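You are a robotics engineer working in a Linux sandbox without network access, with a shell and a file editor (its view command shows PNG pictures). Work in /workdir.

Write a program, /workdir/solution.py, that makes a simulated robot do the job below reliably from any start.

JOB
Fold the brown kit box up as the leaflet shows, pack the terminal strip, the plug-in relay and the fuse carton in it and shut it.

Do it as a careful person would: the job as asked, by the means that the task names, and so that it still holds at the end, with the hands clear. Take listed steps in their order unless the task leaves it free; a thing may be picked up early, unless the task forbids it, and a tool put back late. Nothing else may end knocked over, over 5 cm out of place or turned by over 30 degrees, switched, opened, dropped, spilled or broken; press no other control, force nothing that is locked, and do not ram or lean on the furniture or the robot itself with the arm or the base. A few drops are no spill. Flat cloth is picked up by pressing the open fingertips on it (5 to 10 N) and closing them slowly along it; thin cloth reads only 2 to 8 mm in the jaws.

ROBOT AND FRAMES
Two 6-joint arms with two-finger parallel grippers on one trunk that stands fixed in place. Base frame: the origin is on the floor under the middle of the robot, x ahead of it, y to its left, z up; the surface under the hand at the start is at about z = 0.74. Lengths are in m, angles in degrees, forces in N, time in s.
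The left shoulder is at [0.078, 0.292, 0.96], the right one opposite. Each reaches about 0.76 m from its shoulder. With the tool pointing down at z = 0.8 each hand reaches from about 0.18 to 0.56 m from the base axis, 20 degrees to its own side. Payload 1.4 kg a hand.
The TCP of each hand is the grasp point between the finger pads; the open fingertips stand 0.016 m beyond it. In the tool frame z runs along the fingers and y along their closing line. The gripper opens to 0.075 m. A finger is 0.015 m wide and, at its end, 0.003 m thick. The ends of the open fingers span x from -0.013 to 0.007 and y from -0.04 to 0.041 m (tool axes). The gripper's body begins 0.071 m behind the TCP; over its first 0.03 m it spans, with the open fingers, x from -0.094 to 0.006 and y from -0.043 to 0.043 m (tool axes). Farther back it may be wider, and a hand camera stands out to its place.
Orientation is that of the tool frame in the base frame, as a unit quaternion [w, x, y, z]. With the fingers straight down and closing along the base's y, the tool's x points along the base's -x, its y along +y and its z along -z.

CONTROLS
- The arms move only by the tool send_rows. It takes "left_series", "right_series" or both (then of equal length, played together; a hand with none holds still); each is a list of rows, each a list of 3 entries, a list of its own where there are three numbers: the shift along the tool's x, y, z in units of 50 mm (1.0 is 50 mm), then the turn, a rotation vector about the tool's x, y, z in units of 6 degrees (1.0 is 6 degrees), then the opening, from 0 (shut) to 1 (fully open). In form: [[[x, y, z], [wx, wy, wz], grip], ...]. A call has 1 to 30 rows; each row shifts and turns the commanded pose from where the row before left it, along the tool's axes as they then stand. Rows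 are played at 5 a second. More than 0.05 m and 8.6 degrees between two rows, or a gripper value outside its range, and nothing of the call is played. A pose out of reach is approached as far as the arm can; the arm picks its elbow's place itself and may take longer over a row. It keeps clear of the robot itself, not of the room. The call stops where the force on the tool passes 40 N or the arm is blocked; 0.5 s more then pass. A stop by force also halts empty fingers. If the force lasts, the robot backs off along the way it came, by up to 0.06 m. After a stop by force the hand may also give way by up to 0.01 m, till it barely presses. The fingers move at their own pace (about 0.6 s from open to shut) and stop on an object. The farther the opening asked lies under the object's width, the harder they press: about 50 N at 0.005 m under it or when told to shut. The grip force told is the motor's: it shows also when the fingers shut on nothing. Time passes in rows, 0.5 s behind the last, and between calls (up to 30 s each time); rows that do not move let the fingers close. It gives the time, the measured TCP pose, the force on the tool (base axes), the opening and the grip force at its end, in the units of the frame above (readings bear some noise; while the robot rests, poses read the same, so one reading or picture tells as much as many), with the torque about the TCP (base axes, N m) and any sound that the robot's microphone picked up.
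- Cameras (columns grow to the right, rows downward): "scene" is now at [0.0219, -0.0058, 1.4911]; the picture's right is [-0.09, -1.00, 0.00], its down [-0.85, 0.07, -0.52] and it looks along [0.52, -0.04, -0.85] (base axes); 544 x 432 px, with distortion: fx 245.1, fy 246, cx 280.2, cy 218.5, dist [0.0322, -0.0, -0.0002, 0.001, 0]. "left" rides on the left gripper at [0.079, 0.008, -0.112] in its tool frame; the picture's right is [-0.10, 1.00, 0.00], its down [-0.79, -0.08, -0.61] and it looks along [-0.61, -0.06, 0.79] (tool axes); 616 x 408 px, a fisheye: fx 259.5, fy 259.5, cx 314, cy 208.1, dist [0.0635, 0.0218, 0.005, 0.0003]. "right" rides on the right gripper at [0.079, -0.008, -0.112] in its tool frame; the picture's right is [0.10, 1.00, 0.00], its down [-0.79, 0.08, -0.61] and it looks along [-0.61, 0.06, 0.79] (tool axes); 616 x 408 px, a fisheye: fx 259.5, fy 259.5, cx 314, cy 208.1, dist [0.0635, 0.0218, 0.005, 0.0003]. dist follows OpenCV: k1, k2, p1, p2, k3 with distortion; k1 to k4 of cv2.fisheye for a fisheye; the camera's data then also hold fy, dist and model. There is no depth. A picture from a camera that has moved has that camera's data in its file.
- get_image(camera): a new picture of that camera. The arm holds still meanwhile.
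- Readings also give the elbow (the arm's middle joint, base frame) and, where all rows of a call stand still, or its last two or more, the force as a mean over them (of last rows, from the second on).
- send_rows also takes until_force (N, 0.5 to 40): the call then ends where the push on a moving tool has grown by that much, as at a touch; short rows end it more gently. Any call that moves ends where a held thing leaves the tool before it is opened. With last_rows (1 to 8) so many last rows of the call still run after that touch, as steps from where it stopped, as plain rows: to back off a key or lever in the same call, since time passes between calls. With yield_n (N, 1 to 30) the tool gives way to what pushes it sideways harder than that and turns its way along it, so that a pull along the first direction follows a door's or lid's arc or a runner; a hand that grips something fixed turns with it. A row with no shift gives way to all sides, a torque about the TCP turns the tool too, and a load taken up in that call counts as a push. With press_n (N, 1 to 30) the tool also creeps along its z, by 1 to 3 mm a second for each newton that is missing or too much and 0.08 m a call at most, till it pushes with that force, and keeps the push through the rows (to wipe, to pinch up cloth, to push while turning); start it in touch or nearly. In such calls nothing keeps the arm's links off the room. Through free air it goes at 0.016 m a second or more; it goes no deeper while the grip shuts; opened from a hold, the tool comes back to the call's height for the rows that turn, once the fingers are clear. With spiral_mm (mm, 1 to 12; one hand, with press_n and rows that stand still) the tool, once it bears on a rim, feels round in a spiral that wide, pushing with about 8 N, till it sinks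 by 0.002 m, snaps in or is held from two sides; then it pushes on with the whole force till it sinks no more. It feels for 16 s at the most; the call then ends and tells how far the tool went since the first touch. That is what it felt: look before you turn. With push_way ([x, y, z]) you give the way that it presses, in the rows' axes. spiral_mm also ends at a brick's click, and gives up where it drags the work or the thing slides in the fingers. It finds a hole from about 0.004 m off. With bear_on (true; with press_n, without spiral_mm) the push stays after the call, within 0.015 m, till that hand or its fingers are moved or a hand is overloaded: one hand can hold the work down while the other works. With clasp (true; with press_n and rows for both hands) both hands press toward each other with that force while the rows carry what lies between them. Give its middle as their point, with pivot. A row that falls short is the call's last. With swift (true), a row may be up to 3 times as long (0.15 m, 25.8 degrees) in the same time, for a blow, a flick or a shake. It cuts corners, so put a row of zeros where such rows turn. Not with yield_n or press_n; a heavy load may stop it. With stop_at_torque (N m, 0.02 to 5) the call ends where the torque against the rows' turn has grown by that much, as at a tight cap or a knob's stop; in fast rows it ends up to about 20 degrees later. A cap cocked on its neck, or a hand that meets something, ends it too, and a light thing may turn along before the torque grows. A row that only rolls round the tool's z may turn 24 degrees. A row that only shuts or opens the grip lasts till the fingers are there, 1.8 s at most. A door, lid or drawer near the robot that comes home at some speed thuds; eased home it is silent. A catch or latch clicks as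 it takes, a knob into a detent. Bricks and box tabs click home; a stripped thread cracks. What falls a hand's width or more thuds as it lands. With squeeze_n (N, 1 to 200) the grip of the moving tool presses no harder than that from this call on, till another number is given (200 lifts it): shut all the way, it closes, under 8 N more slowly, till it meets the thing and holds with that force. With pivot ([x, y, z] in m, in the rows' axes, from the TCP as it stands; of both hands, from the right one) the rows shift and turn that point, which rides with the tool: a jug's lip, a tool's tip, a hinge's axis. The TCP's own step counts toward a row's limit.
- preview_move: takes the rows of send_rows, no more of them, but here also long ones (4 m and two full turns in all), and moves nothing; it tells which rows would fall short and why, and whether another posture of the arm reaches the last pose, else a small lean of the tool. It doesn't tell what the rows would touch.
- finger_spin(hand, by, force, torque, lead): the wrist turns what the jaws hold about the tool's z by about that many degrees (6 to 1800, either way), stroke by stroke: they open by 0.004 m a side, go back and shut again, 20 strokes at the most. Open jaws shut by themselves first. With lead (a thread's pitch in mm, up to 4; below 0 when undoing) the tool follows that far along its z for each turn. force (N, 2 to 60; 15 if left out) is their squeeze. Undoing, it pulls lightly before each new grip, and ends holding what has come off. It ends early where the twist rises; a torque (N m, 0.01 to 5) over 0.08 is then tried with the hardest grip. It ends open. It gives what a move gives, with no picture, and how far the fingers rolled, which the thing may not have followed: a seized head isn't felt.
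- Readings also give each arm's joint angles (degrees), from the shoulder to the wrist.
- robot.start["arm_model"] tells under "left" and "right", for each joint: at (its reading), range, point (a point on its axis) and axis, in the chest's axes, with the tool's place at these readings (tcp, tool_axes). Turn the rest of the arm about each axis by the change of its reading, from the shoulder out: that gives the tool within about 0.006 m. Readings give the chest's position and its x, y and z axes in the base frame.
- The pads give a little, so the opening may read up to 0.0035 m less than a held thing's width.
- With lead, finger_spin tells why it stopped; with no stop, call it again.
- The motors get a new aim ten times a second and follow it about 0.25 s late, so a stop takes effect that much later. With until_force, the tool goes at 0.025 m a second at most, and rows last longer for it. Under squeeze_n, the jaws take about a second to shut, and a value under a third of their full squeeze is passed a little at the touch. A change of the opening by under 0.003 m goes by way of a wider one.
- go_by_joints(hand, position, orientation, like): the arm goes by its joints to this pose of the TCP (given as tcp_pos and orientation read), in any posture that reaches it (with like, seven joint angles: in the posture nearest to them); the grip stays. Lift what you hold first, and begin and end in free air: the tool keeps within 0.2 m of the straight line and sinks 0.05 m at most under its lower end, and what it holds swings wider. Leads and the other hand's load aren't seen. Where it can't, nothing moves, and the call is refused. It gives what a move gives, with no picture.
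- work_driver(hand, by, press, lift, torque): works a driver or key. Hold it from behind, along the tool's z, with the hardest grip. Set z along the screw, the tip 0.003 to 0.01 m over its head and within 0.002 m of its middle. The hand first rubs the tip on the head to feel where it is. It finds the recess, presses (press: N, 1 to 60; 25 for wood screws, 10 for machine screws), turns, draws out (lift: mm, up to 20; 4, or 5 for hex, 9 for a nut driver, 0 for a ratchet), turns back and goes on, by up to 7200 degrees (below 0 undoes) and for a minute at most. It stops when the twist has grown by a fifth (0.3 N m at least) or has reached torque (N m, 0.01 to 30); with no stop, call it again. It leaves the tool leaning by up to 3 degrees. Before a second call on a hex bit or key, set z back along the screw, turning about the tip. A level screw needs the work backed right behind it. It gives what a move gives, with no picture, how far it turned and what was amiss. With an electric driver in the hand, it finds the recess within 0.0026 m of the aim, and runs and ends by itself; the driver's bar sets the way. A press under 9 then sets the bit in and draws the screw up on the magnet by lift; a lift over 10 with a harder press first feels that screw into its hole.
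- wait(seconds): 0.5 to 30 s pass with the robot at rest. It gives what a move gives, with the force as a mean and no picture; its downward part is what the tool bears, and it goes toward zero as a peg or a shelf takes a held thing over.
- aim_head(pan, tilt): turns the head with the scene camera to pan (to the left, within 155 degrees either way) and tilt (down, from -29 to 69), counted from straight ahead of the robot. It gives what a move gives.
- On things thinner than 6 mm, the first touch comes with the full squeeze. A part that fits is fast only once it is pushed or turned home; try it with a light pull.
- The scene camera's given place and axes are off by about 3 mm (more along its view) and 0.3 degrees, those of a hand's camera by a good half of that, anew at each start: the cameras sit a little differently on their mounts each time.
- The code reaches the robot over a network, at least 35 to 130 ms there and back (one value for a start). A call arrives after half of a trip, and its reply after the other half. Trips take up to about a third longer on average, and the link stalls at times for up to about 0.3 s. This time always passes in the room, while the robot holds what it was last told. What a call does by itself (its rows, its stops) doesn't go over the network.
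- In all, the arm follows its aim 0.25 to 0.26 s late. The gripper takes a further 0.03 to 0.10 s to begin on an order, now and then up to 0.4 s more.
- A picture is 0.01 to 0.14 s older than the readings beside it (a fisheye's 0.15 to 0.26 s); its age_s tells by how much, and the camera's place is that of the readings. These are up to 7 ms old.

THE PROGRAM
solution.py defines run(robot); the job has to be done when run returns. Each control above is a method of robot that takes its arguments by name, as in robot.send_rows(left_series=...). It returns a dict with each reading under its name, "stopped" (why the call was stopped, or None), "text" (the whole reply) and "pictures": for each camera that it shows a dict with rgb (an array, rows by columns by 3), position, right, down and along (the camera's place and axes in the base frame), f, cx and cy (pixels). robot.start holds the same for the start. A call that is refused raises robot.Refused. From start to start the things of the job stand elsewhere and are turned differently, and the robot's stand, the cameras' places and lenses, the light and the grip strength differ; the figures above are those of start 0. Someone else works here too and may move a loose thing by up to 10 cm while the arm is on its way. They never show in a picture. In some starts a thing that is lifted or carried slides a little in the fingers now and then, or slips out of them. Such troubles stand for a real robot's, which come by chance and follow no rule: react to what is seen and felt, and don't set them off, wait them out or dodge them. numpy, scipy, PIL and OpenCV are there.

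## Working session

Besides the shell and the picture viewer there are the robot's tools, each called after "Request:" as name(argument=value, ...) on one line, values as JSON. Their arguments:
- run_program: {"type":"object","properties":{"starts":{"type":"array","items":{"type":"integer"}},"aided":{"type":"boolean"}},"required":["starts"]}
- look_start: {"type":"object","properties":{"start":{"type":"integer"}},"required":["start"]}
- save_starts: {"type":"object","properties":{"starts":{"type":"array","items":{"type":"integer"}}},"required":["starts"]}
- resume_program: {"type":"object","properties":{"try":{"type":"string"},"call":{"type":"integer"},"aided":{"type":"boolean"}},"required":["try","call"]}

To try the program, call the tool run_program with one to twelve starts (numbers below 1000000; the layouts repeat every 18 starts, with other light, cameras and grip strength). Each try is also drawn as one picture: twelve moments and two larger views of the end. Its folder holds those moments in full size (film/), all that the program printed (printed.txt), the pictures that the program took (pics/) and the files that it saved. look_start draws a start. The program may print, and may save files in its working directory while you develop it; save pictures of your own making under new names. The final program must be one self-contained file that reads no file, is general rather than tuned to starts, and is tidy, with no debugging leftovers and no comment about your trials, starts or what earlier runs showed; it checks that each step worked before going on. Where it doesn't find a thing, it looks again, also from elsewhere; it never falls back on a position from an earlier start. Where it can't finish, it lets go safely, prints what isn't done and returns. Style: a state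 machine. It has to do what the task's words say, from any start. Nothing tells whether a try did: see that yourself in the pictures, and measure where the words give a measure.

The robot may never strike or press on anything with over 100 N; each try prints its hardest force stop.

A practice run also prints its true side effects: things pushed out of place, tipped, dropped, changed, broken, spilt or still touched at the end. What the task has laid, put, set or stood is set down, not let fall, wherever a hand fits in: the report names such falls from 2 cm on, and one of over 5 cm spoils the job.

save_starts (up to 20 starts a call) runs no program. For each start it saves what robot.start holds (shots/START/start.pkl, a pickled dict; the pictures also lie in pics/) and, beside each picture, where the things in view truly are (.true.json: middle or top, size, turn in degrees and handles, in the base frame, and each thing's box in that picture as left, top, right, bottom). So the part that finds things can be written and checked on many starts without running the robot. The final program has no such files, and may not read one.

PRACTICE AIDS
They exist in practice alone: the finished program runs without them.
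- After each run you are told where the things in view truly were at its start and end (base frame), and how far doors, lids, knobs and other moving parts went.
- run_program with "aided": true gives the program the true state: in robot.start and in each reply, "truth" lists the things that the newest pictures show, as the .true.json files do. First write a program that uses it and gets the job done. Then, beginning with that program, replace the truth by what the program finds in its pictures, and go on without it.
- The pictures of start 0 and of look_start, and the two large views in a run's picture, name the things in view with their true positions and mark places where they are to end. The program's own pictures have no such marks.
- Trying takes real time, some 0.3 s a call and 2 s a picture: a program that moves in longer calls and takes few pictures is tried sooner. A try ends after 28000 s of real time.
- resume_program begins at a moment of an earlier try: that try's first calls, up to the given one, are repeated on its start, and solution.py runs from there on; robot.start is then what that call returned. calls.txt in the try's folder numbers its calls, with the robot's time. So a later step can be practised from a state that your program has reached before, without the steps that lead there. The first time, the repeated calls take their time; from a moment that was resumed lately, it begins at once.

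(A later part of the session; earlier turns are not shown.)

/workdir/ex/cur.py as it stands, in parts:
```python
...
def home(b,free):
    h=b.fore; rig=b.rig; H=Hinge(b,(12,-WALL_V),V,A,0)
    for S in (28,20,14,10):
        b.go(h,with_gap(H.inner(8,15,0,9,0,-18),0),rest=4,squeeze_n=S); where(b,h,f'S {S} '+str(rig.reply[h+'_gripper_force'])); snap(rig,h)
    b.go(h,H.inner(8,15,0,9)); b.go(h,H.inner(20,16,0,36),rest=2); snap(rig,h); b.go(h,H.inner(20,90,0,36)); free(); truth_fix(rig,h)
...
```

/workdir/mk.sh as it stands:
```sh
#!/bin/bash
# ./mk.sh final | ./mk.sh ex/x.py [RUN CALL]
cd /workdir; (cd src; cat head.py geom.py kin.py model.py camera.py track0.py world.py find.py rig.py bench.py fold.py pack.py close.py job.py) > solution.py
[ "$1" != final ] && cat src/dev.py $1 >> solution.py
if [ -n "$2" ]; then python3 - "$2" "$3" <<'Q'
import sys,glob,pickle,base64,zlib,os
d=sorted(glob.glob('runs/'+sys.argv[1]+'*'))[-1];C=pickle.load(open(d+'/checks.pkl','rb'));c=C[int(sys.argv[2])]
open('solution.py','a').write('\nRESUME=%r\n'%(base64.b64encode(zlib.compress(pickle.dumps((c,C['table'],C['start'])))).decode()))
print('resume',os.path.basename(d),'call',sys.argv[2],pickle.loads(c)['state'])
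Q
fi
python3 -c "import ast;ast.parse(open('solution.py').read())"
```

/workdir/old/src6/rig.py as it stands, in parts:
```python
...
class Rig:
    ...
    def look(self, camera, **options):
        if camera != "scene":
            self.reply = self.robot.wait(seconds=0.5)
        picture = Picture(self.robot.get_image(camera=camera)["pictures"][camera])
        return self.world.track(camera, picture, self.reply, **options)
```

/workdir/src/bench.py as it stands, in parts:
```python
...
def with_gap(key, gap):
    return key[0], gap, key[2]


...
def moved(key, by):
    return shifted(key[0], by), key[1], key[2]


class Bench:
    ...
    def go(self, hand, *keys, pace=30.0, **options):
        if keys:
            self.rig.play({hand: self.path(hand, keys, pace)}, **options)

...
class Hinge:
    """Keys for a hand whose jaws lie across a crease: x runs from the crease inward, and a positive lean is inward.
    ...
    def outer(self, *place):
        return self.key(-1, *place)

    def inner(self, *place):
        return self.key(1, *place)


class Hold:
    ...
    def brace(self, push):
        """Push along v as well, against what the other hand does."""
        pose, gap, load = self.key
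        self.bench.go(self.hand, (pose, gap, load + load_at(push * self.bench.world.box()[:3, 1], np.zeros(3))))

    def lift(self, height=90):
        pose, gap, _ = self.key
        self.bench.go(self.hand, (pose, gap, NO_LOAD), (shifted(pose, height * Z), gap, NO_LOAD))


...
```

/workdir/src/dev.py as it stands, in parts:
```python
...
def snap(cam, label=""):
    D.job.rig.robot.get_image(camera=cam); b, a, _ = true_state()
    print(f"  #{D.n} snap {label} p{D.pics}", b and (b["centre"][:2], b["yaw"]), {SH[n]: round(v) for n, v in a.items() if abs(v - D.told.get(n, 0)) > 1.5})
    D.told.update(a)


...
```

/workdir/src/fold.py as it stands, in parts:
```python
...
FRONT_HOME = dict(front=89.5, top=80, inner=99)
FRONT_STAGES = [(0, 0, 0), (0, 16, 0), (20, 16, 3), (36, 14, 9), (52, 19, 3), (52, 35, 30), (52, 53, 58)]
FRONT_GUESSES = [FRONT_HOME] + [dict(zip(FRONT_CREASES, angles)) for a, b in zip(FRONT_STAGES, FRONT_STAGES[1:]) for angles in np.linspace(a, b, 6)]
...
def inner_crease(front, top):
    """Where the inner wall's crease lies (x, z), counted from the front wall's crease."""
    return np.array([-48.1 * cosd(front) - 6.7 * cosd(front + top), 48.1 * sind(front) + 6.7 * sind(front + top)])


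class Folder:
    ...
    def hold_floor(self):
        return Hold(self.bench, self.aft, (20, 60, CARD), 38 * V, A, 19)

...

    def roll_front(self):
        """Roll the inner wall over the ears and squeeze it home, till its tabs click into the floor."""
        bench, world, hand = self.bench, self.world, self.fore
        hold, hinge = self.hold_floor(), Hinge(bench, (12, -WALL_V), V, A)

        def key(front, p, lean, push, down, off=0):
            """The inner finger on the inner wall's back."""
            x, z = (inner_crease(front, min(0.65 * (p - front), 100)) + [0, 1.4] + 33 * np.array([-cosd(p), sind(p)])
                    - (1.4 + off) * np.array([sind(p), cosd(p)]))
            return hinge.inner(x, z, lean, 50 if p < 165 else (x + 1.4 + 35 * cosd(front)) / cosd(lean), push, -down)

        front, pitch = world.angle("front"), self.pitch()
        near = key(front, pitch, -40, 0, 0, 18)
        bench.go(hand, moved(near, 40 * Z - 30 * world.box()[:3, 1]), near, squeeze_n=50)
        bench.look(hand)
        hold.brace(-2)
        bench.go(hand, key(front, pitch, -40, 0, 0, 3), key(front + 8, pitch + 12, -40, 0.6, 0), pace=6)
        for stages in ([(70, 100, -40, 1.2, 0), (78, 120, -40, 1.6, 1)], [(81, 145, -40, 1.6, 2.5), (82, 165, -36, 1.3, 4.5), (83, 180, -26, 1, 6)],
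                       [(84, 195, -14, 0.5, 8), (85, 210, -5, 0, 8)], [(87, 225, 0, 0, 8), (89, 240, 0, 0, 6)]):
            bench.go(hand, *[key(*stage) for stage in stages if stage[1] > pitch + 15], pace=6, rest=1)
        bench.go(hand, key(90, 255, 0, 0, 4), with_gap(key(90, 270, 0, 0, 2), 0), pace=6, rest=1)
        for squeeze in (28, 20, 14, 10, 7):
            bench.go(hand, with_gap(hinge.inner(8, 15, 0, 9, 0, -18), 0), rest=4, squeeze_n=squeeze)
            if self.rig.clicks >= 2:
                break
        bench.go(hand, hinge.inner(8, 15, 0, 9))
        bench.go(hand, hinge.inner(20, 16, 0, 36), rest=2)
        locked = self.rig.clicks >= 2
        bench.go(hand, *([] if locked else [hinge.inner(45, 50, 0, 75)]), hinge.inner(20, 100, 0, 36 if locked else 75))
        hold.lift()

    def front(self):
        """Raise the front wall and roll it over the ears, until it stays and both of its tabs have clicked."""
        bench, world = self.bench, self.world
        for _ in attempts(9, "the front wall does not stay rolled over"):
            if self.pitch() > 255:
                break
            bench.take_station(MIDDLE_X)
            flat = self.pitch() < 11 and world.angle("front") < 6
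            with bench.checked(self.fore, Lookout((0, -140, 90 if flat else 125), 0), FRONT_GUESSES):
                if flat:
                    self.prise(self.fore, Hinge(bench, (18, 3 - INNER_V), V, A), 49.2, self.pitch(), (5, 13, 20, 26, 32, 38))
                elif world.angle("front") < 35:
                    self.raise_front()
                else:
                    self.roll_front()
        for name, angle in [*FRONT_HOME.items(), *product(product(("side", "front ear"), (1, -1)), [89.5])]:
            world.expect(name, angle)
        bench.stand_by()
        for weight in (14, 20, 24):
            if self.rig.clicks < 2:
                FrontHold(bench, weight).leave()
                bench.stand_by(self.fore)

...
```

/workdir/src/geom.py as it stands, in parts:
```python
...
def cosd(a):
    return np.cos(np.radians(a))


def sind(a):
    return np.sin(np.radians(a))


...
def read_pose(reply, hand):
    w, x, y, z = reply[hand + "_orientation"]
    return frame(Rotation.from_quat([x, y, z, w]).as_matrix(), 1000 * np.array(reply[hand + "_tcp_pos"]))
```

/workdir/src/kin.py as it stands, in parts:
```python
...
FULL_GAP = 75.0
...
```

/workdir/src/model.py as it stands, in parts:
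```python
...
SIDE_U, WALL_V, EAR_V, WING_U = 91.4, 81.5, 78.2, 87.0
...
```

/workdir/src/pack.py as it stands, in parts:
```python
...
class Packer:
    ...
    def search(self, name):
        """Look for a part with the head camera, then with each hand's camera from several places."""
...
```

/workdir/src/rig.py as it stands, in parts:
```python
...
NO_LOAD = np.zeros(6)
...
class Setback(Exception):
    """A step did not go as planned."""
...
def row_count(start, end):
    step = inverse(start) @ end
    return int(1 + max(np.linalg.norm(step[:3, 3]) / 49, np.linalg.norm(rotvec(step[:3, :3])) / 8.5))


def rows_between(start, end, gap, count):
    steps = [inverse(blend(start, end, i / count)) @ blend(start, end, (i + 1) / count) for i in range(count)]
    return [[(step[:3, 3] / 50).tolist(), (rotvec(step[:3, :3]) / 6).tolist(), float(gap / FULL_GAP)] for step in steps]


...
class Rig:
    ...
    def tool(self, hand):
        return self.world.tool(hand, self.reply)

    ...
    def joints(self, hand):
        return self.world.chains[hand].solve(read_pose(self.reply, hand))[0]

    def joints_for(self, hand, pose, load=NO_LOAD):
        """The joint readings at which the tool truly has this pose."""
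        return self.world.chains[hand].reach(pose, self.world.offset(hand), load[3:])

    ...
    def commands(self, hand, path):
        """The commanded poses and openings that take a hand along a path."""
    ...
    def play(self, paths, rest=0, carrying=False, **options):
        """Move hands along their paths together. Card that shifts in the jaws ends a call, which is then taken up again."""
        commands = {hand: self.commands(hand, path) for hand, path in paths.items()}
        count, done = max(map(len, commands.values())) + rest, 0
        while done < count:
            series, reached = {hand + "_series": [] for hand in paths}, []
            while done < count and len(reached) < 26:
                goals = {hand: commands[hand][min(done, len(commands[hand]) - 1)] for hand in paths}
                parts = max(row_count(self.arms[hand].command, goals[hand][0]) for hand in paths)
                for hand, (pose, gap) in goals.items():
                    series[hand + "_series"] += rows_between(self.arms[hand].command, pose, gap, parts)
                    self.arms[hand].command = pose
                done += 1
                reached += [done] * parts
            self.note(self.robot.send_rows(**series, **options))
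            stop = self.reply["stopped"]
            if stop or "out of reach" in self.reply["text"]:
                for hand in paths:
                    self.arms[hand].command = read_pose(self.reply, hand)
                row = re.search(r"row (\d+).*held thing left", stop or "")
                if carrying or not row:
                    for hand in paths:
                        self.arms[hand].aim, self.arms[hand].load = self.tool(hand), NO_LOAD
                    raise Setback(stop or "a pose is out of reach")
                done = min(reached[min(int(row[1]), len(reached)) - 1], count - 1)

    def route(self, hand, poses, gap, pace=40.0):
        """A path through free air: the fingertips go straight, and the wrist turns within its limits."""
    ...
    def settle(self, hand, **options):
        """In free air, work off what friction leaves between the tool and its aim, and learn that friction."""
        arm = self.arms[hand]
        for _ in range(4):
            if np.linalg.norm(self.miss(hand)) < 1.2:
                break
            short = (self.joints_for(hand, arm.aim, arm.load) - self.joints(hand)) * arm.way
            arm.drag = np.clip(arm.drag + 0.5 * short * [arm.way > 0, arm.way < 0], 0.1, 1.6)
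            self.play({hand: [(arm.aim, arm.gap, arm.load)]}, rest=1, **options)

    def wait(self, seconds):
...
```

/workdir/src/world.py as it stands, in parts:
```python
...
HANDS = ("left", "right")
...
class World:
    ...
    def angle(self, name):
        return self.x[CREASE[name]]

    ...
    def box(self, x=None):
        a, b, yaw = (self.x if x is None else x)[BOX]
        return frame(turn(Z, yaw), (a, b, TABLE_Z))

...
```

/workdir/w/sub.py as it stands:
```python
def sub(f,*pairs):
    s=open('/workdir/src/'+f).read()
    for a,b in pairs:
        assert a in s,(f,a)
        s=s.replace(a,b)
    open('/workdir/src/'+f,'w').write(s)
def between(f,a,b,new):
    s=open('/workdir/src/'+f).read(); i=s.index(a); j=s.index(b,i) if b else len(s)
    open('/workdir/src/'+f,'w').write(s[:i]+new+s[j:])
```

```bash
cd /workdir && python3 - <<'E'
exec(open('w/sub.py').read())
sub('rig.py',('''            stop = self.reply["stopped"]
            if stop or "out of reach" in self.reply["text"]:
                for hand in paths:
                    self.arms[hand].command = read_pose(self.reply, hand)
                row = re.search(r"row (\\d+).*held thing left", stop or "")
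                if carrying or not row:
                    for hand in paths:
                        self.arms[hand].aim, self.arms[hand].load = self.tool(hand), NO_LOAD
                    raise Setback(stop or "a pose is out of reach")
''','''            stop = self.reply["stopped"]
            if stop or "out of reach" in self.reply["text"]:
                # A stop takes the command of either arm back to where that arm is, so a hand that holds has to press anew.
                for hand in HANDS if stop else paths:
                    commands.setdefault(hand, [(self.arms[hand].command, self.arms[hand].jaws)])
                    self.arms[hand].command = read_pose(self.reply, hand)
                row = re.search(r"row (\\d+).*held thing left", stop or "")
                if carrying or not row:
                    for hand in commands:
                        self.arms[hand].aim, self.arms[hand].load = self.tool(hand), NO_LOAD
                    raise Setback(stop or "a pose is out of reach")
'''),
('''            series, reached = {hand + "_series": [] for hand in paths}, []''','''            series, reached = {hand + "_series": [] for hand in commands}, []'''),
('''len(commands[hand]) - 1)] for hand in paths}
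                parts = max(row_count(self.arms[hand].command, goals[hand][0]) for hand in paths)''','''len(commands[hand]) - 1)] for hand in commands}
                parts = max(row_count(self.arms[hand].command, goals[hand][0]) for hand in commands)'''),
('''float(gap / FULL_GAP)]''','''float(np.clip(gap / FULL_GAP, 0, 1))]'''),
('''            short = (self.joints_for(hand, arm.aim, arm.load) - self.joints(hand)) * arm.way
            arm.drag = np.clip(arm.drag + 0.5 * short * [arm.way > 0, arm.way < 0], 0.1, 1.6)
''','''            short = (self.joints_for(hand, arm.aim, arm.load) - self.joints(hand)) * arm.way
            if abs(short).max() < 3:
                arm.drag = np.clip(arm.drag + 0.5 * short * [arm.way > 0, arm.way < 0], 0.1, 1.6)
'''))
between('fold.py','    def roll_front(self):','    def front(self):','''    def roll_front(self):
        """Roll the inner wall over the ears and bring it home."""
        bench, world, hand = self.bench, self.world, self.fore
        hold, hinge = self.hold_floor(), Hinge(bench, (12, -WALL_V), V, A)

        def on_inner(front, p, lean, push, down, off=0):
            """The inner finger on the inner wall's back."""
            x, z = (inner_crease(front, min(0.65 * (p - front), 100)) + [0, 1.4] + 33 * np.array([-cosd(p), sind(p)])
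                    - (1.4 + off) * np.array([sind(p), cosd(p)]))
            return hinge.inner(x, z, lean, 50 if p < 165 else (x + 1.4 + 35 * cosd(front)) / cosd(lean), push, -down)

        def on_front(angle, off=0):
            """The outer finger on the front wall."""
            return hinge.outer(-38 * cosd(angle) - 1.4 - off, 38 * sind(angle), -40, np.interp(angle, (55, 85), (64, 42)), angle / 70 * (not off))

        front, pitch = world.angle("front"), self.pitch()
        curled = pitch - front > 60
        near = on_front(front, 14) if curled else on_inner(front, pitch, -40, 0, 0, 18)
        bench.go(hand, moved(near, 40 * Z - 30 * world.box()[:3, 1]), near, squeeze_n=50)
        bench.look(hand)
        hold.brace(-2)
        if curled:
            bench.go(hand, on_front(front, 2), *map(on_front, np.linspace(front, 88, 5)), pace=6, rest=1)
            pitch += 88 - front - 15
        else:
            bench.go(hand, on_inner(front, pitch, -40, 0, 0, 3), on_inner(front + 8, pitch + 12, -40, 0.6, 0), pace=6)
        for stages in ([(70, 100, -40, 1.2, 0), (78, 120, -40, 1.6, 1)], [(81, 145, -40, 1.6, 2.5), (84, 165, -36, 1.3, 4.5), (86, 180, -26, 1, 6)],
                       [(87, 195, -14, 0.5, 8), (87, 210, -5, 0, 8)], [(88, 225, 2, 0, 8), (89, 240, 8, 0, 6)]):
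            bench.go(hand, *[on_inner(*stage) for stage in stages if stage[1] > pitch + 15], pace=6, rest=1)
        self.lock_front(hinge)
        hold.lift()

    def lock_front(self, hinge):
        """With both walls in the jaws, rock the hand. Leaning out lifts the tabs over the floor, leaning in sinks them into their slots."""
        bench, hand = self.bench, self.fore
        key = lambda lean, gap, down: with_gap(hinge.inner(gap * cosd(lean) - 1.4 - 31 * max(sind(lean), 0), 19, lean, gap, 0, -down), 0)
        bench.go(hand, key(12, 21, 3), pace=6, rest=4, squeeze_n=25)
        for _ in range(3):
            bench.go(hand, key(-5, 9, 3), pace=4, rest=2)
            bench.go(hand, key(18, 18, 12), pace=4, rest=2)
            if self.rig.clicks >= 2:
                break
        bench.go(hand, with_gap(key(10, 14, 0), 22))
        bench.go(hand, hinge.inner(20, 19, 0, 36), rest=2)
        locked = self.rig.clicks >= 2
        bench.go(hand, *([] if locked else [hinge.inner(45, 50, 0, 75)]), hinge.inner(20, 100, 0, 36 if locked else 75))

''')
sub('fold.py',('''FRONT_STAGES = [(0, 0, 0), (0, 16, 0), (20, 16, 3), (36, 14, 9), (52, 19, 3), (52, 35, 30), (52, 53, 58)]''','''FRONT_STAGES = [(0, 0, 0), (0, 16, 0), (20, 20, 3), (36, 18, 7), (52, 19, 3), (52, 35, 30), (52, 53, 58), (52, 20, 78), (30, 28, 80), (10, 30, 80)]'''),
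('''elif world.angle("front") < 35:''','''elif world.angle("front") < 35 and self.pitch() < 80:'''))
E
cat > ex/c1.py <<'E'
FIX=8
def main(job,state):
    f=job.folder;f.roll_front();snap("left")
E
./mk.sh ex/c1.py 068_start25 494
```

```text
resume 068_start25 call 494 front
```

Request:
resume_program(try="068_start25", call=494, aided=true)

```text
start 25: the program ran to its end; ended at 879 s after 29 calls; force stops 0; side effects: none; picture: runs/069_start25/film.png
truly, at the start (base frame, m): brown kit box middle [0.297, 0.098, 0.741], turned -180.0 degrees; terminal strip middle [0.465, 0.314, 0.75], turned 45.0 degrees; brown kit box inside top [0.297, 0.096, 0.743], turned -180.0 degrees; plug-in relay middle [0.253, 0.444, 0.75], turned -47.0 degrees; fuse carton middle [0.461, -0.225, 0.75], turned -154.0 degrees; brown kit box back wall middle [0.297, -0.008, 0.741], turned to -0.0 degrees (shut 90.0, open 0.0); brown kit box right back ear middle [0.182, -0.008, 0.741], turned to 0.0 degrees (shut 90.0, open 0.0); brown kit box lid middle [0.298, -0.109, 0.741], turned to 0.0 degrees (shut 90.0, open 0.0); brown kit box right lid wing middle [0.192, -0.112, 0.741], turned to 0.0 degrees (shut 90.0, open 0.0); brown kit box right side middle [0.181, 0.097, 0.741], turned to 0.0 degrees (shut 90.0, open 0.0); brown kit box left back ear middle [0.413, -0.007, 0.741], turned to 0.0 degrees (shut 90.0, open 0.0); brown kit box left lid wing middle [0.403, -0.111, 0.741], turned to 0.0 degrees (shut 90.0, open 0.0); brown kit box left side middle [0.413, 0.098, 0.741], turned to 0.0 degrees (shut 90.0, open 0.0); brown kit box lid flap middle [0.298, -0.205, 0.741], turned to 0.0 degrees (shut 90.0, open 0.0); brown kit box inner wall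 middle [0.296, 0.258, 0.741], turned to 0.0 degrees (shut 90.0, open 0.0); brown kit box wall top middle [0.296, 0.231, 0.741], turned to -0.0 degrees (shut 90.0, open 0.0)
truly, at the end (base frame, m): brown kit box middle [0.364, 0.051, 0.741], turned 180.0 degrees; terminal strip middle [0.392, 0.357, 0.75], turned 10.0 degrees; brown kit box inside top [0.364, 0.049, 0.743], turned 180.0 degrees; plug-in relay middle [0.253, 0.444, 0.75], turned -47.0 degrees; fuse carton middle [0.388, -0.467, 0.75], turned 155.0 degrees; brown kit box wall top middle [0.364, 0.13, 0.79], turned to 80.7 degrees (shut 90.0, open 0.0); brown kit box inner wall middle [0.364, 0.126, 0.767], turned to 98.4 degrees (shut 90.0, open 0.0); brown kit box front wall middle [0.364, 0.133, 0.766], turned to 89.5 degrees (shut 90.0, open 0.0); brown kit box right back ear middle [0.298, -0.024, 0.766], turned to 94.8 degrees (shut 90.0, open 0.0); brown kit box right front ear middle [0.302, 0.13, 0.766], turned to 89.6 degrees (shut 90.0, open 0.0); brown kit box back wall middle [0.363, -0.055, 0.742], turned to 0.1 degrees (shut 90.0, open 0.0); brown kit box left back ear middle [0.428, -0.026, 0.766], turned to 94.0 degrees (shut 90.0, open 0.0); brown kit box right side middle [0.272, 0.052, 0.766], turned to 88.8 degrees (shut 90.0, open 0.0); brown kit box left side middle [0.456, 0.05, 0.766], turned to 88.8 degrees (shut 90.0, open 0.0); brown kit box lid middle [0.362, -0.155, 0.742], turned to -0.1 degrees (shut 90.0, open 0.0); brown kit box right lid wing middle [0.256, -0.157, 0.742], turned to 0.3 degrees (shut 90.0, open 0.0)
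truly, parts that move: brown kit box back wall turns from 90 (shut) to 0 (open) degrees: -0 at the start, -0.8 to 0.8 on the way, 0.1 at the end; brown kit box right back ear turns from 90 (shut) to 0 (open) degrees: 0 at the start, -27.9 to 158.5 on the way, 94.8 at the end; brown kit box lid turns from 90 (shut) to 0 (open) degrees: 0 at the start, -0.4 to 0.3 on the way, -0.1 at the end; brown kit box right lid wing turns from 90 (shut) to 0 (open) degrees: 0 at the start, 0 to 0.4 on the way, 0.3 at the end; brown kit box right side turns from 90 (shut) to 0 (open) degrees: 0 at the start, 0 to 146.3 on the way, 88.8 at the end; brown kit box left back ear turns from 90 (shut) to 0 (open) degrees: 0 at the start, -24.7 to 157.3 on the way, 94 at the end; brown kit box left lid wing turns from 90 (shut) to 0 (open) degrees: 0 at the start, 0 to 0.3 on the way, 0.2 at the end; brown kit box left side turns from 90 (shut) to 0 (open) degrees: 0 at the start, 0 to 146.4 on the way, 88.8 at the end
```

```bash
cd /workdir && ls && wc -l src/*.py && cat mk.sh && ls ex old | head -80
```

```text
ex
mk.sh
old
pics
runs
shots
solution.py
src
start0
w
   230 src/bench.py
    49 src/camera.py
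   141 src/close.py
   194 src/dev.py
   123 src/find.py
   317 src/fold.py
    83 src/geom.py
    16 src/head.py
   113 src/job.py
    71 src/kin.py
   112 src/model.py
   215 src/pack.py
   202 src/rig.py
   110 src/track0.py
   141 src/world.py
  2117 total
#!/bin/bash
# ./mk.sh final | ./mk.sh ex/x.py [RUN CALL]
cd /workdir; (cd src; cat head.py geom.py kin.py model.py camera.py track0.py world.py find.py rig.py bench.py fold.py pack.py close.py job.py) > solution.py
[ "$1" != final ] && cat src/dev.py $1 >> solution.py
if [ -n "$2" ]; then python3 - "$2" "$3" <<'Q'
import sys,glob,pickle,base64,zlib,os
d=sorted(glob.glob('runs/'+sys.argv[1]+'*'))[-1];C=pickle.load(open(d+'/checks.pkl','rb'));c=C[int(sys.argv[2])]
open('solution.py','a').write('\nRESUME=%r\n'%(base64.b64encode(zlib.compress(pickle.dumps((c,C['table'],C['start'])))).decode()))
print('resume',os.path.basename(d),'call',sys.argv[2],pickle.loads(c)['state'])
Q
fi
python3 -c "import ast;ast.parse(open('solution.py').read())"
ex:
a1.py
a2.py
b1.py
c1.py
cur.py
e1.py
e10.py
e11.py
e11b.py
e12.py
e13.py
e14.py
e15.py
e2.py
e3.py
e4.py
e5.py
e6.py
e7.py
e8.py
e9.py
lib1.py
lib2.py

old:
dev7.py
lib2.py
src6
src_064
src_068
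```

```bash
cd /workdir && cat src/head.py src/rig.py
```

```text
"""Fold the kit box, pack the three parts in it and shut it.

The job is a state machine (class Job). Below it lie the skills (Folder, Packer, Closer), the paths and poses at the
box (Bench), the arm control (Rig) and the estimate of the box, the arms and the cameras (World).
All lengths are in mm, angles in degrees and forces in N.
"""
import re
from collections import Counter, namedtuple
from contextlib import contextmanager
from itertools import product

import cv2
import numpy as np
from scipy.ndimage import gaussian_filter, label, map_coordinates
from scipy.spatial.transform import Rotation

# ---------------------------------------------------------------- moving the arms

STIFFNESS = np.radians([80, 80, 80, 10, 10, 10])  # N m a degree, for each joint
NO_LOAD = np.zeros(6)
MOST_GIVE = 76.0  # a command that leads the tool by much more counts as a blocked arm
TIP = FINGER_REACH * Z
HAND_BALLS = np.array([(-37, 0, -62, 76), (90, 0, -120, 28), (-44, 0, -166, 40)])  # middles and radii, in the tool frame


class Setback(Exception):
    """A step did not go as planned."""


def attempts(count, trouble):
    """Rounds for a loop that is left as soon as its step has worked."""
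    yield from range(count)
    raise Setback(trouble)


def load_at(force, tip=TIP):
    """A force (base axes) that the hand exerts at a point of the tool."""
    return np.r_[force, tip]


def row_count(start, end):
    step = inverse(start) @ end
    return int(1 + max(np.linalg.norm(step[:3, 3]) / 49, np.linalg.norm(rotvec(step[:3, :3])) / 8.5))


def rows_between(start, end, gap, count):
    steps = [inverse(blend(start, end, i / count)) @ blend(start, end, (i + 1) / count) for i in range(count)]
    return [[(step[:3, 3] / 50).tolist(), (rotvec(step[:3, :3]) / 6).tolist(), float(np.clip(gap / FULL_GAP, 0, 1))] for step in steps]


class Arm:
    """What has been asked of one arm, and how far its joints trail their command either way."""

    def __init__(self, pose):
        self.command, self.aim, self.gap, self.load = pose, pose, FULL_GAP, NO_LOAD
        self.jaws, self.way = FULL_GAP, np.zeros(6)
        self.drag = np.array([0.35, 0.65, 0.5, 0.5, 0.45, 0.42]) * [[1], [1]]


class Rig:
    """The robot, driven in true poses of the base frame, with the joints' give and friction allowed for.
    A path is a list of keys, and a key is a pose, a gap and a load."""

    def __init__(self, robot):
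        self.robot, self.reply = robot, robot.start
        self.world = World(robot.start)
        self.arms = {hand: Arm(read_pose(robot.start, hand)) for hand in HANDS}
        self.clicks = 0

    def tool(self, hand):
        return self.world.tool(hand, self.reply)

    def gap(self, hand):
        return 1000 * self.reply[hand + "_finger_gap"]

    def joints(self, hand):
        return self.world.chains[hand].solve(read_pose(self.reply, hand))[0]

    def joints_for(self, hand, pose, load=NO_LOAD):
        """The joint readings at which the tool truly has this pose."""
        return self.world.chains[hand].reach(pose, self.world.offset(hand), load[3:])

    def ease(self, hand, pose):
        """The least room that a pose leaves: to a joint's limit, to the stretched arm and to the trunk."""
        q, room = self.world.chains[hand].solve(pose, self.world.offset(hand))
        balls = apply(pose, HAND_BALLS[:, :3])
        trunk = np.hypot(np.maximum(balls[:, 0] - TRUNK_FRONT, 0), np.maximum(balls[:, 2] - TRUNK_TOP, 0)) - HAND_BALLS[:, 3]
        return min(room, q[2] - 35, trunk.min() / 2)

    def commands(self, hand, path):
        """The commanded poses and openings that take a hand along a path."""
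        arm, chain = self.arms[hand], self.world.chains[hand]
        commands, last = [], self.joints(hand)
        for pose, gap, load in path:
            q = self.joints_for(hand, pose, load)
            moves = abs(q - last) > 0.08
            arm.way, last = np.where(moves, np.sign(q - last), arm.way), np.where(moves, q, last)
            points, axes, tool = chain.links(q)
            give = np.cross(axes, apply(tool, load[3:]) - points) @ load[:3] / 1000 / STIFFNESS
            give /= max(1, np.linalg.norm(chain.links(q + give)[2][:3, 3] - tool[:3, 3]) / MOST_GIVE)
            q = np.clip(q + give + np.where(arm.way > 0, arm.drag[0], -arm.drag[1]), *(chain.limits + [0.5, -0.5]).T)
            # The gripper opens on its way to a change of under 3 mm, so none is asked of it.
            gap = path[-1][1] if abs(gap - path[-1][1]) <= 3.2 else gap
            arm.jaws = gap if abs(gap - arm.jaws) > 3.2 or gap in (0, FULL_GAP) else arm.jaws
            commands.append((chain.links(q)[2], arm.jaws))
        arm.aim, arm.gap, arm.load = path[-1]
        return commands

    def note(self, reply):
        self.reply = reply
        self.clicks += str(reply.get("heard")).count("click")

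    def play(self, paths, rest=0, carrying=False, **options):
        """Move hands along their paths together. Card that shifts in the jaws ends a call, which is then taken up again."""
        commands = {hand: self.commands(hand, path) for hand, path in paths.items()}
        count, done = max(map(len, commands.values())) + rest, 0
        while done < count:
            series, reached = {hand + "_series": [] for hand in commands}, []
            while done < count and len(reached) < 26:
                goals = {hand: commands[hand][min(done, len(commands[hand]) - 1)] for hand in commands}
                parts = max(row_count(self.arms[hand].command, goals[hand][0]) for hand in commands)
                for hand, (pose, gap) in goals.items():
                    series[hand + "_series"] += rows_between(self.arms[hand].command, pose, gap, parts)
                    self.arms[hand].command = pose
                done += 1
                reached += [done] * parts
            self.note(self.robot.send_rows(**series, **options))
            stop = self.reply["stopped"]
            if stop or "out of reach" in self.reply["text"]:
                # A stop takes the command of either arm back to where that arm is, so a hand that holds has to press anew.
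                for hand in HANDS if stop else paths:
                    commands.setdefault(hand, [(self.arms[hand].command, self.arms[hand].jaws)])
                    self.arms[hand].command = read_pose(self.reply, hand)
                row = re.search(r"row (\d+).*held thing left", stop or "")
                if carrying or not row:
                    for hand in commands:
                        self.arms[hand].aim, self.arms[hand].load = self.tool(hand), NO_LOAD
                    raise Setback(stop or "a pose is out of reach")
                done = min(reached[min(int(row[1]), len(reached)) - 1], count - 1)

    def route(self, hand, poses, gap, pace=40.0):
        """A path through free air: the fingertips go straight, and the wrist turns within its limits."""
        chain, last, path = self.world.chains[hand], self.arms[hand].aim, []
        for pose in poses:
            q0, q1, a, b = chain.solve(last)[0], chain.solve(pose)[0], apply(last, TIP), apply(pose, TIP)
            count = int(1 + max(np.linalg.norm(b - a) / pace, abs(q1 - q0)[4:].max() / 7, np.linalg.norm(pose[:3, 2] - last[:3, 2]) / 0.1))
            for s in np.arange(1, count + 1) / count:
                R = chain.links(q0 + s * (q1 - q0))[2][:3, :3]
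                path.append((frame(R, a + s * (b - a) - R @ TIP), gap, NO_LOAD))
            last = pose
        return path

    def travel(self, hand, *poses, gap=None, pace=40.0, **options):
        self.play({hand: self.route(hand, poses, self.arms[hand].gap if gap is None else gap, pace)}, **options)

    def vantage(self, hand, place, distance, twist=0):
        """A pose that points at a place on the table from a distance, and leans toward the shoulder as far as the reach asks."""
        toward = self.world.chains[hand].column[:2] - place
        facing = turn(Z, np.degrees(np.arctan2(toward[1], toward[0])))
        turns = [facing @ pointing((lean, 0), heading(twist)) for lean in range(0, 61, 6)]
        return max((frame(R, [*place, TABLE_Z] - R @ (TIP + distance * Z)) for R in turns), key=lambda pose: min(self.ease(hand, pose), 12))

    def retire(self, *hands):
        """Take hands up and aside, out of the head camera's view."""
        paths = {}
        for hand in hands:
            aim, rest = self.arms[hand].aim, self.vantage(hand, np.array([290, 400 * self.world.chains[hand].side]), 240)
            raised = blend(aim, shifted(aim, (rest[2, 3] - aim[2, 3]) * Z), 0.5)
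            if np.linalg.norm(aim - rest) > 1:
                paths[hand] = self.route(hand, [raised, rest] if self.ease(hand, raised) > 5 else [rest], FULL_GAP, 45)
        if paths:
            self.play(paths)

    def withdraw(self):
        """Stop pressing, let go, and draw both hands back along their fingers and away."""
        for stage in range(4):
            for hand in HANDS:
                tool, gap = self.tool(hand), min(self.gap(hand) + 25, FULL_GAP) if stage == 0 and self.gap(hand) > 1.5 else self.gap(hand)
                self.arms[hand].aim = tool
                try:
                    if stage == 0:
                        self.play({hand: [(tool, gap, NO_LOAD)]}, rest=3, squeeze_n=50)
                    elif stage == 3:
                        self.retire(hand)
                    elif tool[2, 3] < TABLE_Z + 200:
                        self.travel(hand, shifted(tool, 70 * (Z if stage == 2 else -tool[:3, 2])), gap=gap, pace=15)
                except (Setback, self.robot.Refused) as trouble:
                    print(f"The {hand} hand is hindered: {trouble}")

    def miss(self, hand):
        """How far the fingertips are from their aim."""
        return apply(self.arms[hand].aim, TIP) - apply(self.tool(hand), TIP)

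    def settle(self, hand, **options):
        """In free air, work off what friction leaves between the tool and its aim, and learn that friction."""
        arm = self.arms[hand]
        for _ in range(4):
            if np.linalg.norm(self.miss(hand)) < 1.2:
                break
            short = (self.joints_for(hand, arm.aim, arm.load) - self.joints(hand)) * arm.way
            if abs(short).max() < 3:
                arm.drag = np.clip(arm.drag + 0.5 * short * [arm.way > 0, arm.way < 0], 0.1, 1.6)
            self.play({hand: [(arm.aim, arm.gap, arm.load)]}, rest=1, **options)

    def wait(self, seconds):
        self.note(self.robot.wait(seconds=seconds))

    def picture(self, camera):
        """A new picture, taken at rest, with the arms in it marked."""
        self.wait(0.5)
        picture = Picture(self.robot.get_image(camera=camera)["pictures"][camera])
        self.world.hide_arms(camera, picture, self.reply)
        return picture

    def top_view(self, camera, picture, *grid):
        return TopView(picture, self.world.eye(camera, picture, self.reply), *grid)
```

```bash
cd /workdir && cat src/bench.py
```

```text
# ---------------------------------------------------------------- poses and paths at the box

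TIP_HALF = np.array([5.0, 3.0])
A, V = np.eye(2)
STATION_Y = 50.0
FAR_X, MIDDLE_X, CLAMP_X = 338.0, 380.0, 408.0  # how far off the box stands for the work on its different parts
Lookout = namedtuple("Lookout", "tip lean sideways", defaults=(20, False))  # a place from which a hand sees the box at a slant


def with_gap(key, gap):
    return key[0], gap, key[2]


def sweep(name, low, high, step=3):
    return [{name: angle} for angle in np.arange(low, high + 1, step)]


def moved(key, by):
    return shifted(key[0], by), key[1], key[2]


class Bench:
    """Hand paths in work coordinates: a toward the robot, v toward the lid, z up, from the middle of the box's floor.
    The fore hand is the one at the front wall's end of the blank, the aft hand the one at the lid's end."""

    def __init__(self, rig, table):
        self.rig, self.world, self.table = rig, rig.world, table
        self.near = 1 if self.world.box()[0, 0] < 0 else -1
        self.fore, self.aft = HANDS[::self.near]
        self.own = {self.fore: -V, self.aft: V}
        self.mirror = np.array([self.near, 1, 1])
        self.outer_x = np.clip(table.near_edge + 130, CLAMP_X, 436)
        self.unchecked = None

    def station(self, x):
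        """The box's place and yaw for work at this distance from the robot."""
        return np.array([x, STATION_Y * self.near, 90 + 90 * self.near])

    def key(self, tip, lean, camera, gap=0.0, finger=(0, 0), force=(0, 0, 0)):
        """A pose, gap and load. The hand leans by angles toward a and v and has its camera on the given side.
        `tip` is the lowest point of the fingertips' middle, or of the finger on the given side."""
        R = pointing(self.mirror[:2] * lean, self.mirror[:2] * camera)
        point = np.array([0, np.sign(R[:2, 1] @ (self.mirror[:2] * finger)) * gap / 2, FINGER_REACH])
        place = self.mirror * tip + Z * (abs(R[2, :2]) @ TIP_HALF) - R @ point
        box = self.world.box()
        return box @ frame(R, place), gap, load_at(box[:3, :3] @ (self.mirror * force), point)

    def path(self, hand, keys, pace):
        arm = self.rig.arms[hand]
        last, path = (arm.aim, arm.gap, arm.load), []
        for pose, gap, load in keys:
            far = np.linalg.norm(apply(pose, load[3:]) - apply(last[0], load[3:])) / pace
            turned = np.linalg.norm(rotvec(last[0][:3, :3].T @ pose[:3, :3])) / min(7.0, 2 + pace / 2)
            count = int(np.ceil(max(far, turned, np.linalg.norm(load[:3] - last[2][:3]) / 6, 0.5)))
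            for s in np.arange(1, count + 1) / count:
                path.append((blend(last[0], pose, s), last[1] + s * (gap - last[1]), last[2] + s * (load - last[2])))
            last = (pose, gap, load)
        return path

    def go(self, hand, *keys, pace=30.0, **options):
        if keys:
            self.rig.play({hand: self.path(hand, keys, pace)}, **options)

    def go_both(self, keys, pace=30.0, **options):
        self.rig.play({hand: self.path(hand, keys[hand], pace) for hand in keys}, **options)

    def lag(self, hand, way):
        """How far the fingertips are short of their aim along a way."""
        return self.rig.miss(hand) @ self.world.box()[:3, :3] @ (self.mirror * way)

    def insist(self, hand, key, way, force, gain, most, within):
        """Push harder along a way until the fingertips are at their aim. Gives the force that it took."""
        for _ in range(6):
            lag = self.lag(hand, way)
            if lag < within or force >= most:
                break
            force = min(force + gain * lag, most)
            self.go(hand, key(force), rest=1)
        return force

    def standby(self, hand, v=None, gap=FULL_GAP):
        """A key above the hand's own end of the blank."""
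        raised = hand == self.aft and self.world.angle("back") > 15
        v = (-150 if hand == self.fore else 340 if raised else 270) if v is None else v
        return self.key((0, v, 170 if raised else 110), 15 * self.own[hand], self.own[hand], gap)

    def stand_by(self, *hands):
        self.rig.play({hand: self.rig.route(hand, [self.standby(hand)[0]], FULL_GAP) for hand in hands or HANDS})

    def look(self, hand, **options):
        """Bring a hand to rest and fit the box to its picture."""
        self.rig.settle(hand, **options)
        self.world.loosen(1, 0.4)
        if self.world.track(hand, self.rig.picture(hand), self.rig.reply) < 0.3:
            raise Setback("the box is not where it was")

    def find_again(self, hand, skip=()):
        """After a touch that may have moved the box, and turned the creases to skip. Gives the view."""
        world, picture = self.world, self.rig.picture(hand)
        world.loosen(9, 3)
        if world.track(hand, picture, self.rig.reply, (24, 16, 10, 6, 4, 3, 3), skip) < 0.3:
            raise Setback("the box is not where it was")
        return BoxView(picture, inverse(world.box()) @ world.eye(hand, picture, self.rig.reply), world.angles())

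    def gauge(self, hand, lookout, *searches):
        """Measure creases from where the hand is and from a lookout. Each search is a list of guesses for some angles."""
        names = [name for guesses in searches for name in guesses[0]]
        views = [self.find_again(hand, names)]
        if lookout:
            camera = A if lookout.sideways else self.own[hand]
            self.rig.travel(hand, self.key(lookout.tip, lookout.lean * self.own[hand], camera)[0], gap=0)
            views.append(self.find_again(hand, names))
        for guesses in searches:
            self.world.measure(views, guesses)

    @contextmanager
    def checked(self, *gauging):
        """Round a touch that may turn creases: they are gauged after it, or after the setback that cuts it short."""
        self.unchecked = gauging
        yield
        self.gauge(*gauging)
        self.unchecked = None

    def reassess(self):
        self.stand_by()
        self.gauge(*self.unchecked or (self.fore, None))
        self.unchecked = None

    def pin_for(self, hand, end):
        """A place on the card and a side for the camera, at which a hand can take the box from where it is to an end pose."""
        move, own = end @ inverse(self.world.box()), self.own[hand]

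        def ease(pin):
            poses = [self.key((*pin[0], z), 12 * own, pin[1])[0] for z in (0, 90)]
            return min(12, *[self.rig.ease(hand, T @ pose) for T in (np.eye(4), move) for pose in poses])

        rows = (222, 260) if hand == self.aft else (-20, -105) if self.world.angle("front") < 3 else (-20,)
        return max([((a, v), unit(side * A + own)) for a in (0, 40, -40, 70) for v in rows for side in (0.7, 0.2, 1.5, -0.4)], key=ease)

    def shift(self, goal):
        """Slide the box to a place and yaw under the shut fingers of both hands."""
        end = frame(turn(Z, goal[2]), (*goal[:2], TABLE_Z))
        pins = {hand: self.pin_for(hand, end) for hand in HANDS}

        def keys(box, *heights, force=0):
            move = box @ inverse(self.world.box())
            drag = lambda at: unit(apply(end, self.mirror * [*at, 0]) - apply(self.world.box(), self.mirror * [*at, 0]))
            return {hand: [(move @ self.key((*at, z), 12 * self.own[hand], camera)[0], 0, load_at(force * (0.5 * drag(at) - Z)))
                           for z in heights] for hand, (at, camera) in pins.items()}

        self.rig.play({hand: self.rig.route(hand, [above[0][0]], 0) for hand, above in keys(self.world.box(), 90).items()})
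        self.find_again(self.aft)
        self.look(self.fore)
        start = self.world.box()
        self.go_both(keys(start, 10))
        self.go_both(keys(start, 2), pace=4)
        self.go_both(keys(blend(start, end, 0.03), CARD, force=6), pace=4)
        steps = [keys(blend(start, end, s), CARD, force=6) for s in (0.25, 0.5, 0.75, 1)]
        self.go_both({hand: [step[hand][0] for step in steps] for hand in HANDS}, pace=8)
        self.go_both(keys(end, CARD, 90))
        self.world.reset(BOX, goal, [6, 6, 3])
        self.stand_by()
        self.find_again(self.fore)

    def take_station(self, x):
        """Slide the box to where the work at hand is in reach. It trails the fingers, so they aim beyond."""
        goal = self.station(x)
        for attempt in attempts(6, "the box does not slide to its place"):
            off = self.world.x[BOX] - goal
            off[2] = wrap(off[2])
            if (abs(off - [4 * np.sign(x - MIDDLE_X), 0, 0]) < np.multiply([14, 24, 5.5], max(1, attempt / 2))).all():
                break
            self.shift(goal - np.clip(0.3 * (1 + attempt) * off, [-7, -10, -7], [7, 10, 7]))


class Hinge:
    """Keys for a hand whose jaws lie across a crease: x runs from the crease inward, and a positive lean is inward.
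    The tilt is along the crease, toward the camera's side."""

    def __init__(self, bench, origin, inward, camera, tilt=0):
        self.bench, self.origin, self.inward, self.camera, self.tilt = bench, np.array(origin), inward, camera, tilt

    def key(self, side, x, z, lean, gap, push=0.0, lift=0.0):
        along = np.degrees(np.arctan2(sind(self.tilt), cosd(self.tilt) * cosd(lean)))
        return self.bench.key((*(self.origin + x * self.inward), z), lean * self.inward + along * self.camera,
                              self.camera, gap, side * self.inward, (*(push * self.inward), lift))

    def outer(self, *place):
        return self.key(-1, *place)

    def inner(self, *place):
        return self.key(1, *place)


class Hold:
    """One hand pressed down on the box, which it keeps in place while the other works."""

    def __init__(self, bench, hand, tip, lean, camera, weight, gap=0.0, rise=None):
        self.bench, self.hand = bench, hand
        key = lambda up, force=0: bench.key(tip + up * Z, lean, camera, gap, force=-force * Z)
        bench.go(hand, key(rise or 90 - tip[2]))
        bench.look(hand)
        bench.go(hand, key(7), pace=20)
        bench.rig.settle(hand)
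        self.key = key(0, weight)
        bench.go(hand, key(-0.5), self.key, pace=3.5)

    def brace(self, push):
        """Push along v as well, against what the other hand does."""
        pose, gap, load = self.key
        self.bench.go(self.hand, (pose, gap, load + load_at(push * self.bench.world.box()[:3, 1], np.zeros(3))))

    def lift(self, height=90):
        pose, gap, _ = self.key
        self.bench.go(self.hand, (pose, gap, NO_LOAD), (shifted(pose, height * Z), gap, NO_LOAD))


class FrontHold(Hold):
    """The fore hand holds the front wall down, low enough for the lid to swing over it."""

    def __init__(self, bench, weight=12):
        bench.go(bench.fore, bench.key((20, -110, 120), -20 * V, unit(A + V), 50))
        super().__init__(bench, bench.fore, (20, -72, 50), -30 * V, V, weight, gap=50, rise=35)

    def leave(self):
        key = lambda v, z: self.bench.key((20, v, z), -30 * V, V, 50)
        self.lift(1)
        self.bench.go(self.hand, key(-80, 62), key(-125, 75), self.bench.key((20, -160, 130), -25 * V, unit(2 * A + V), 60), pace=15)
```

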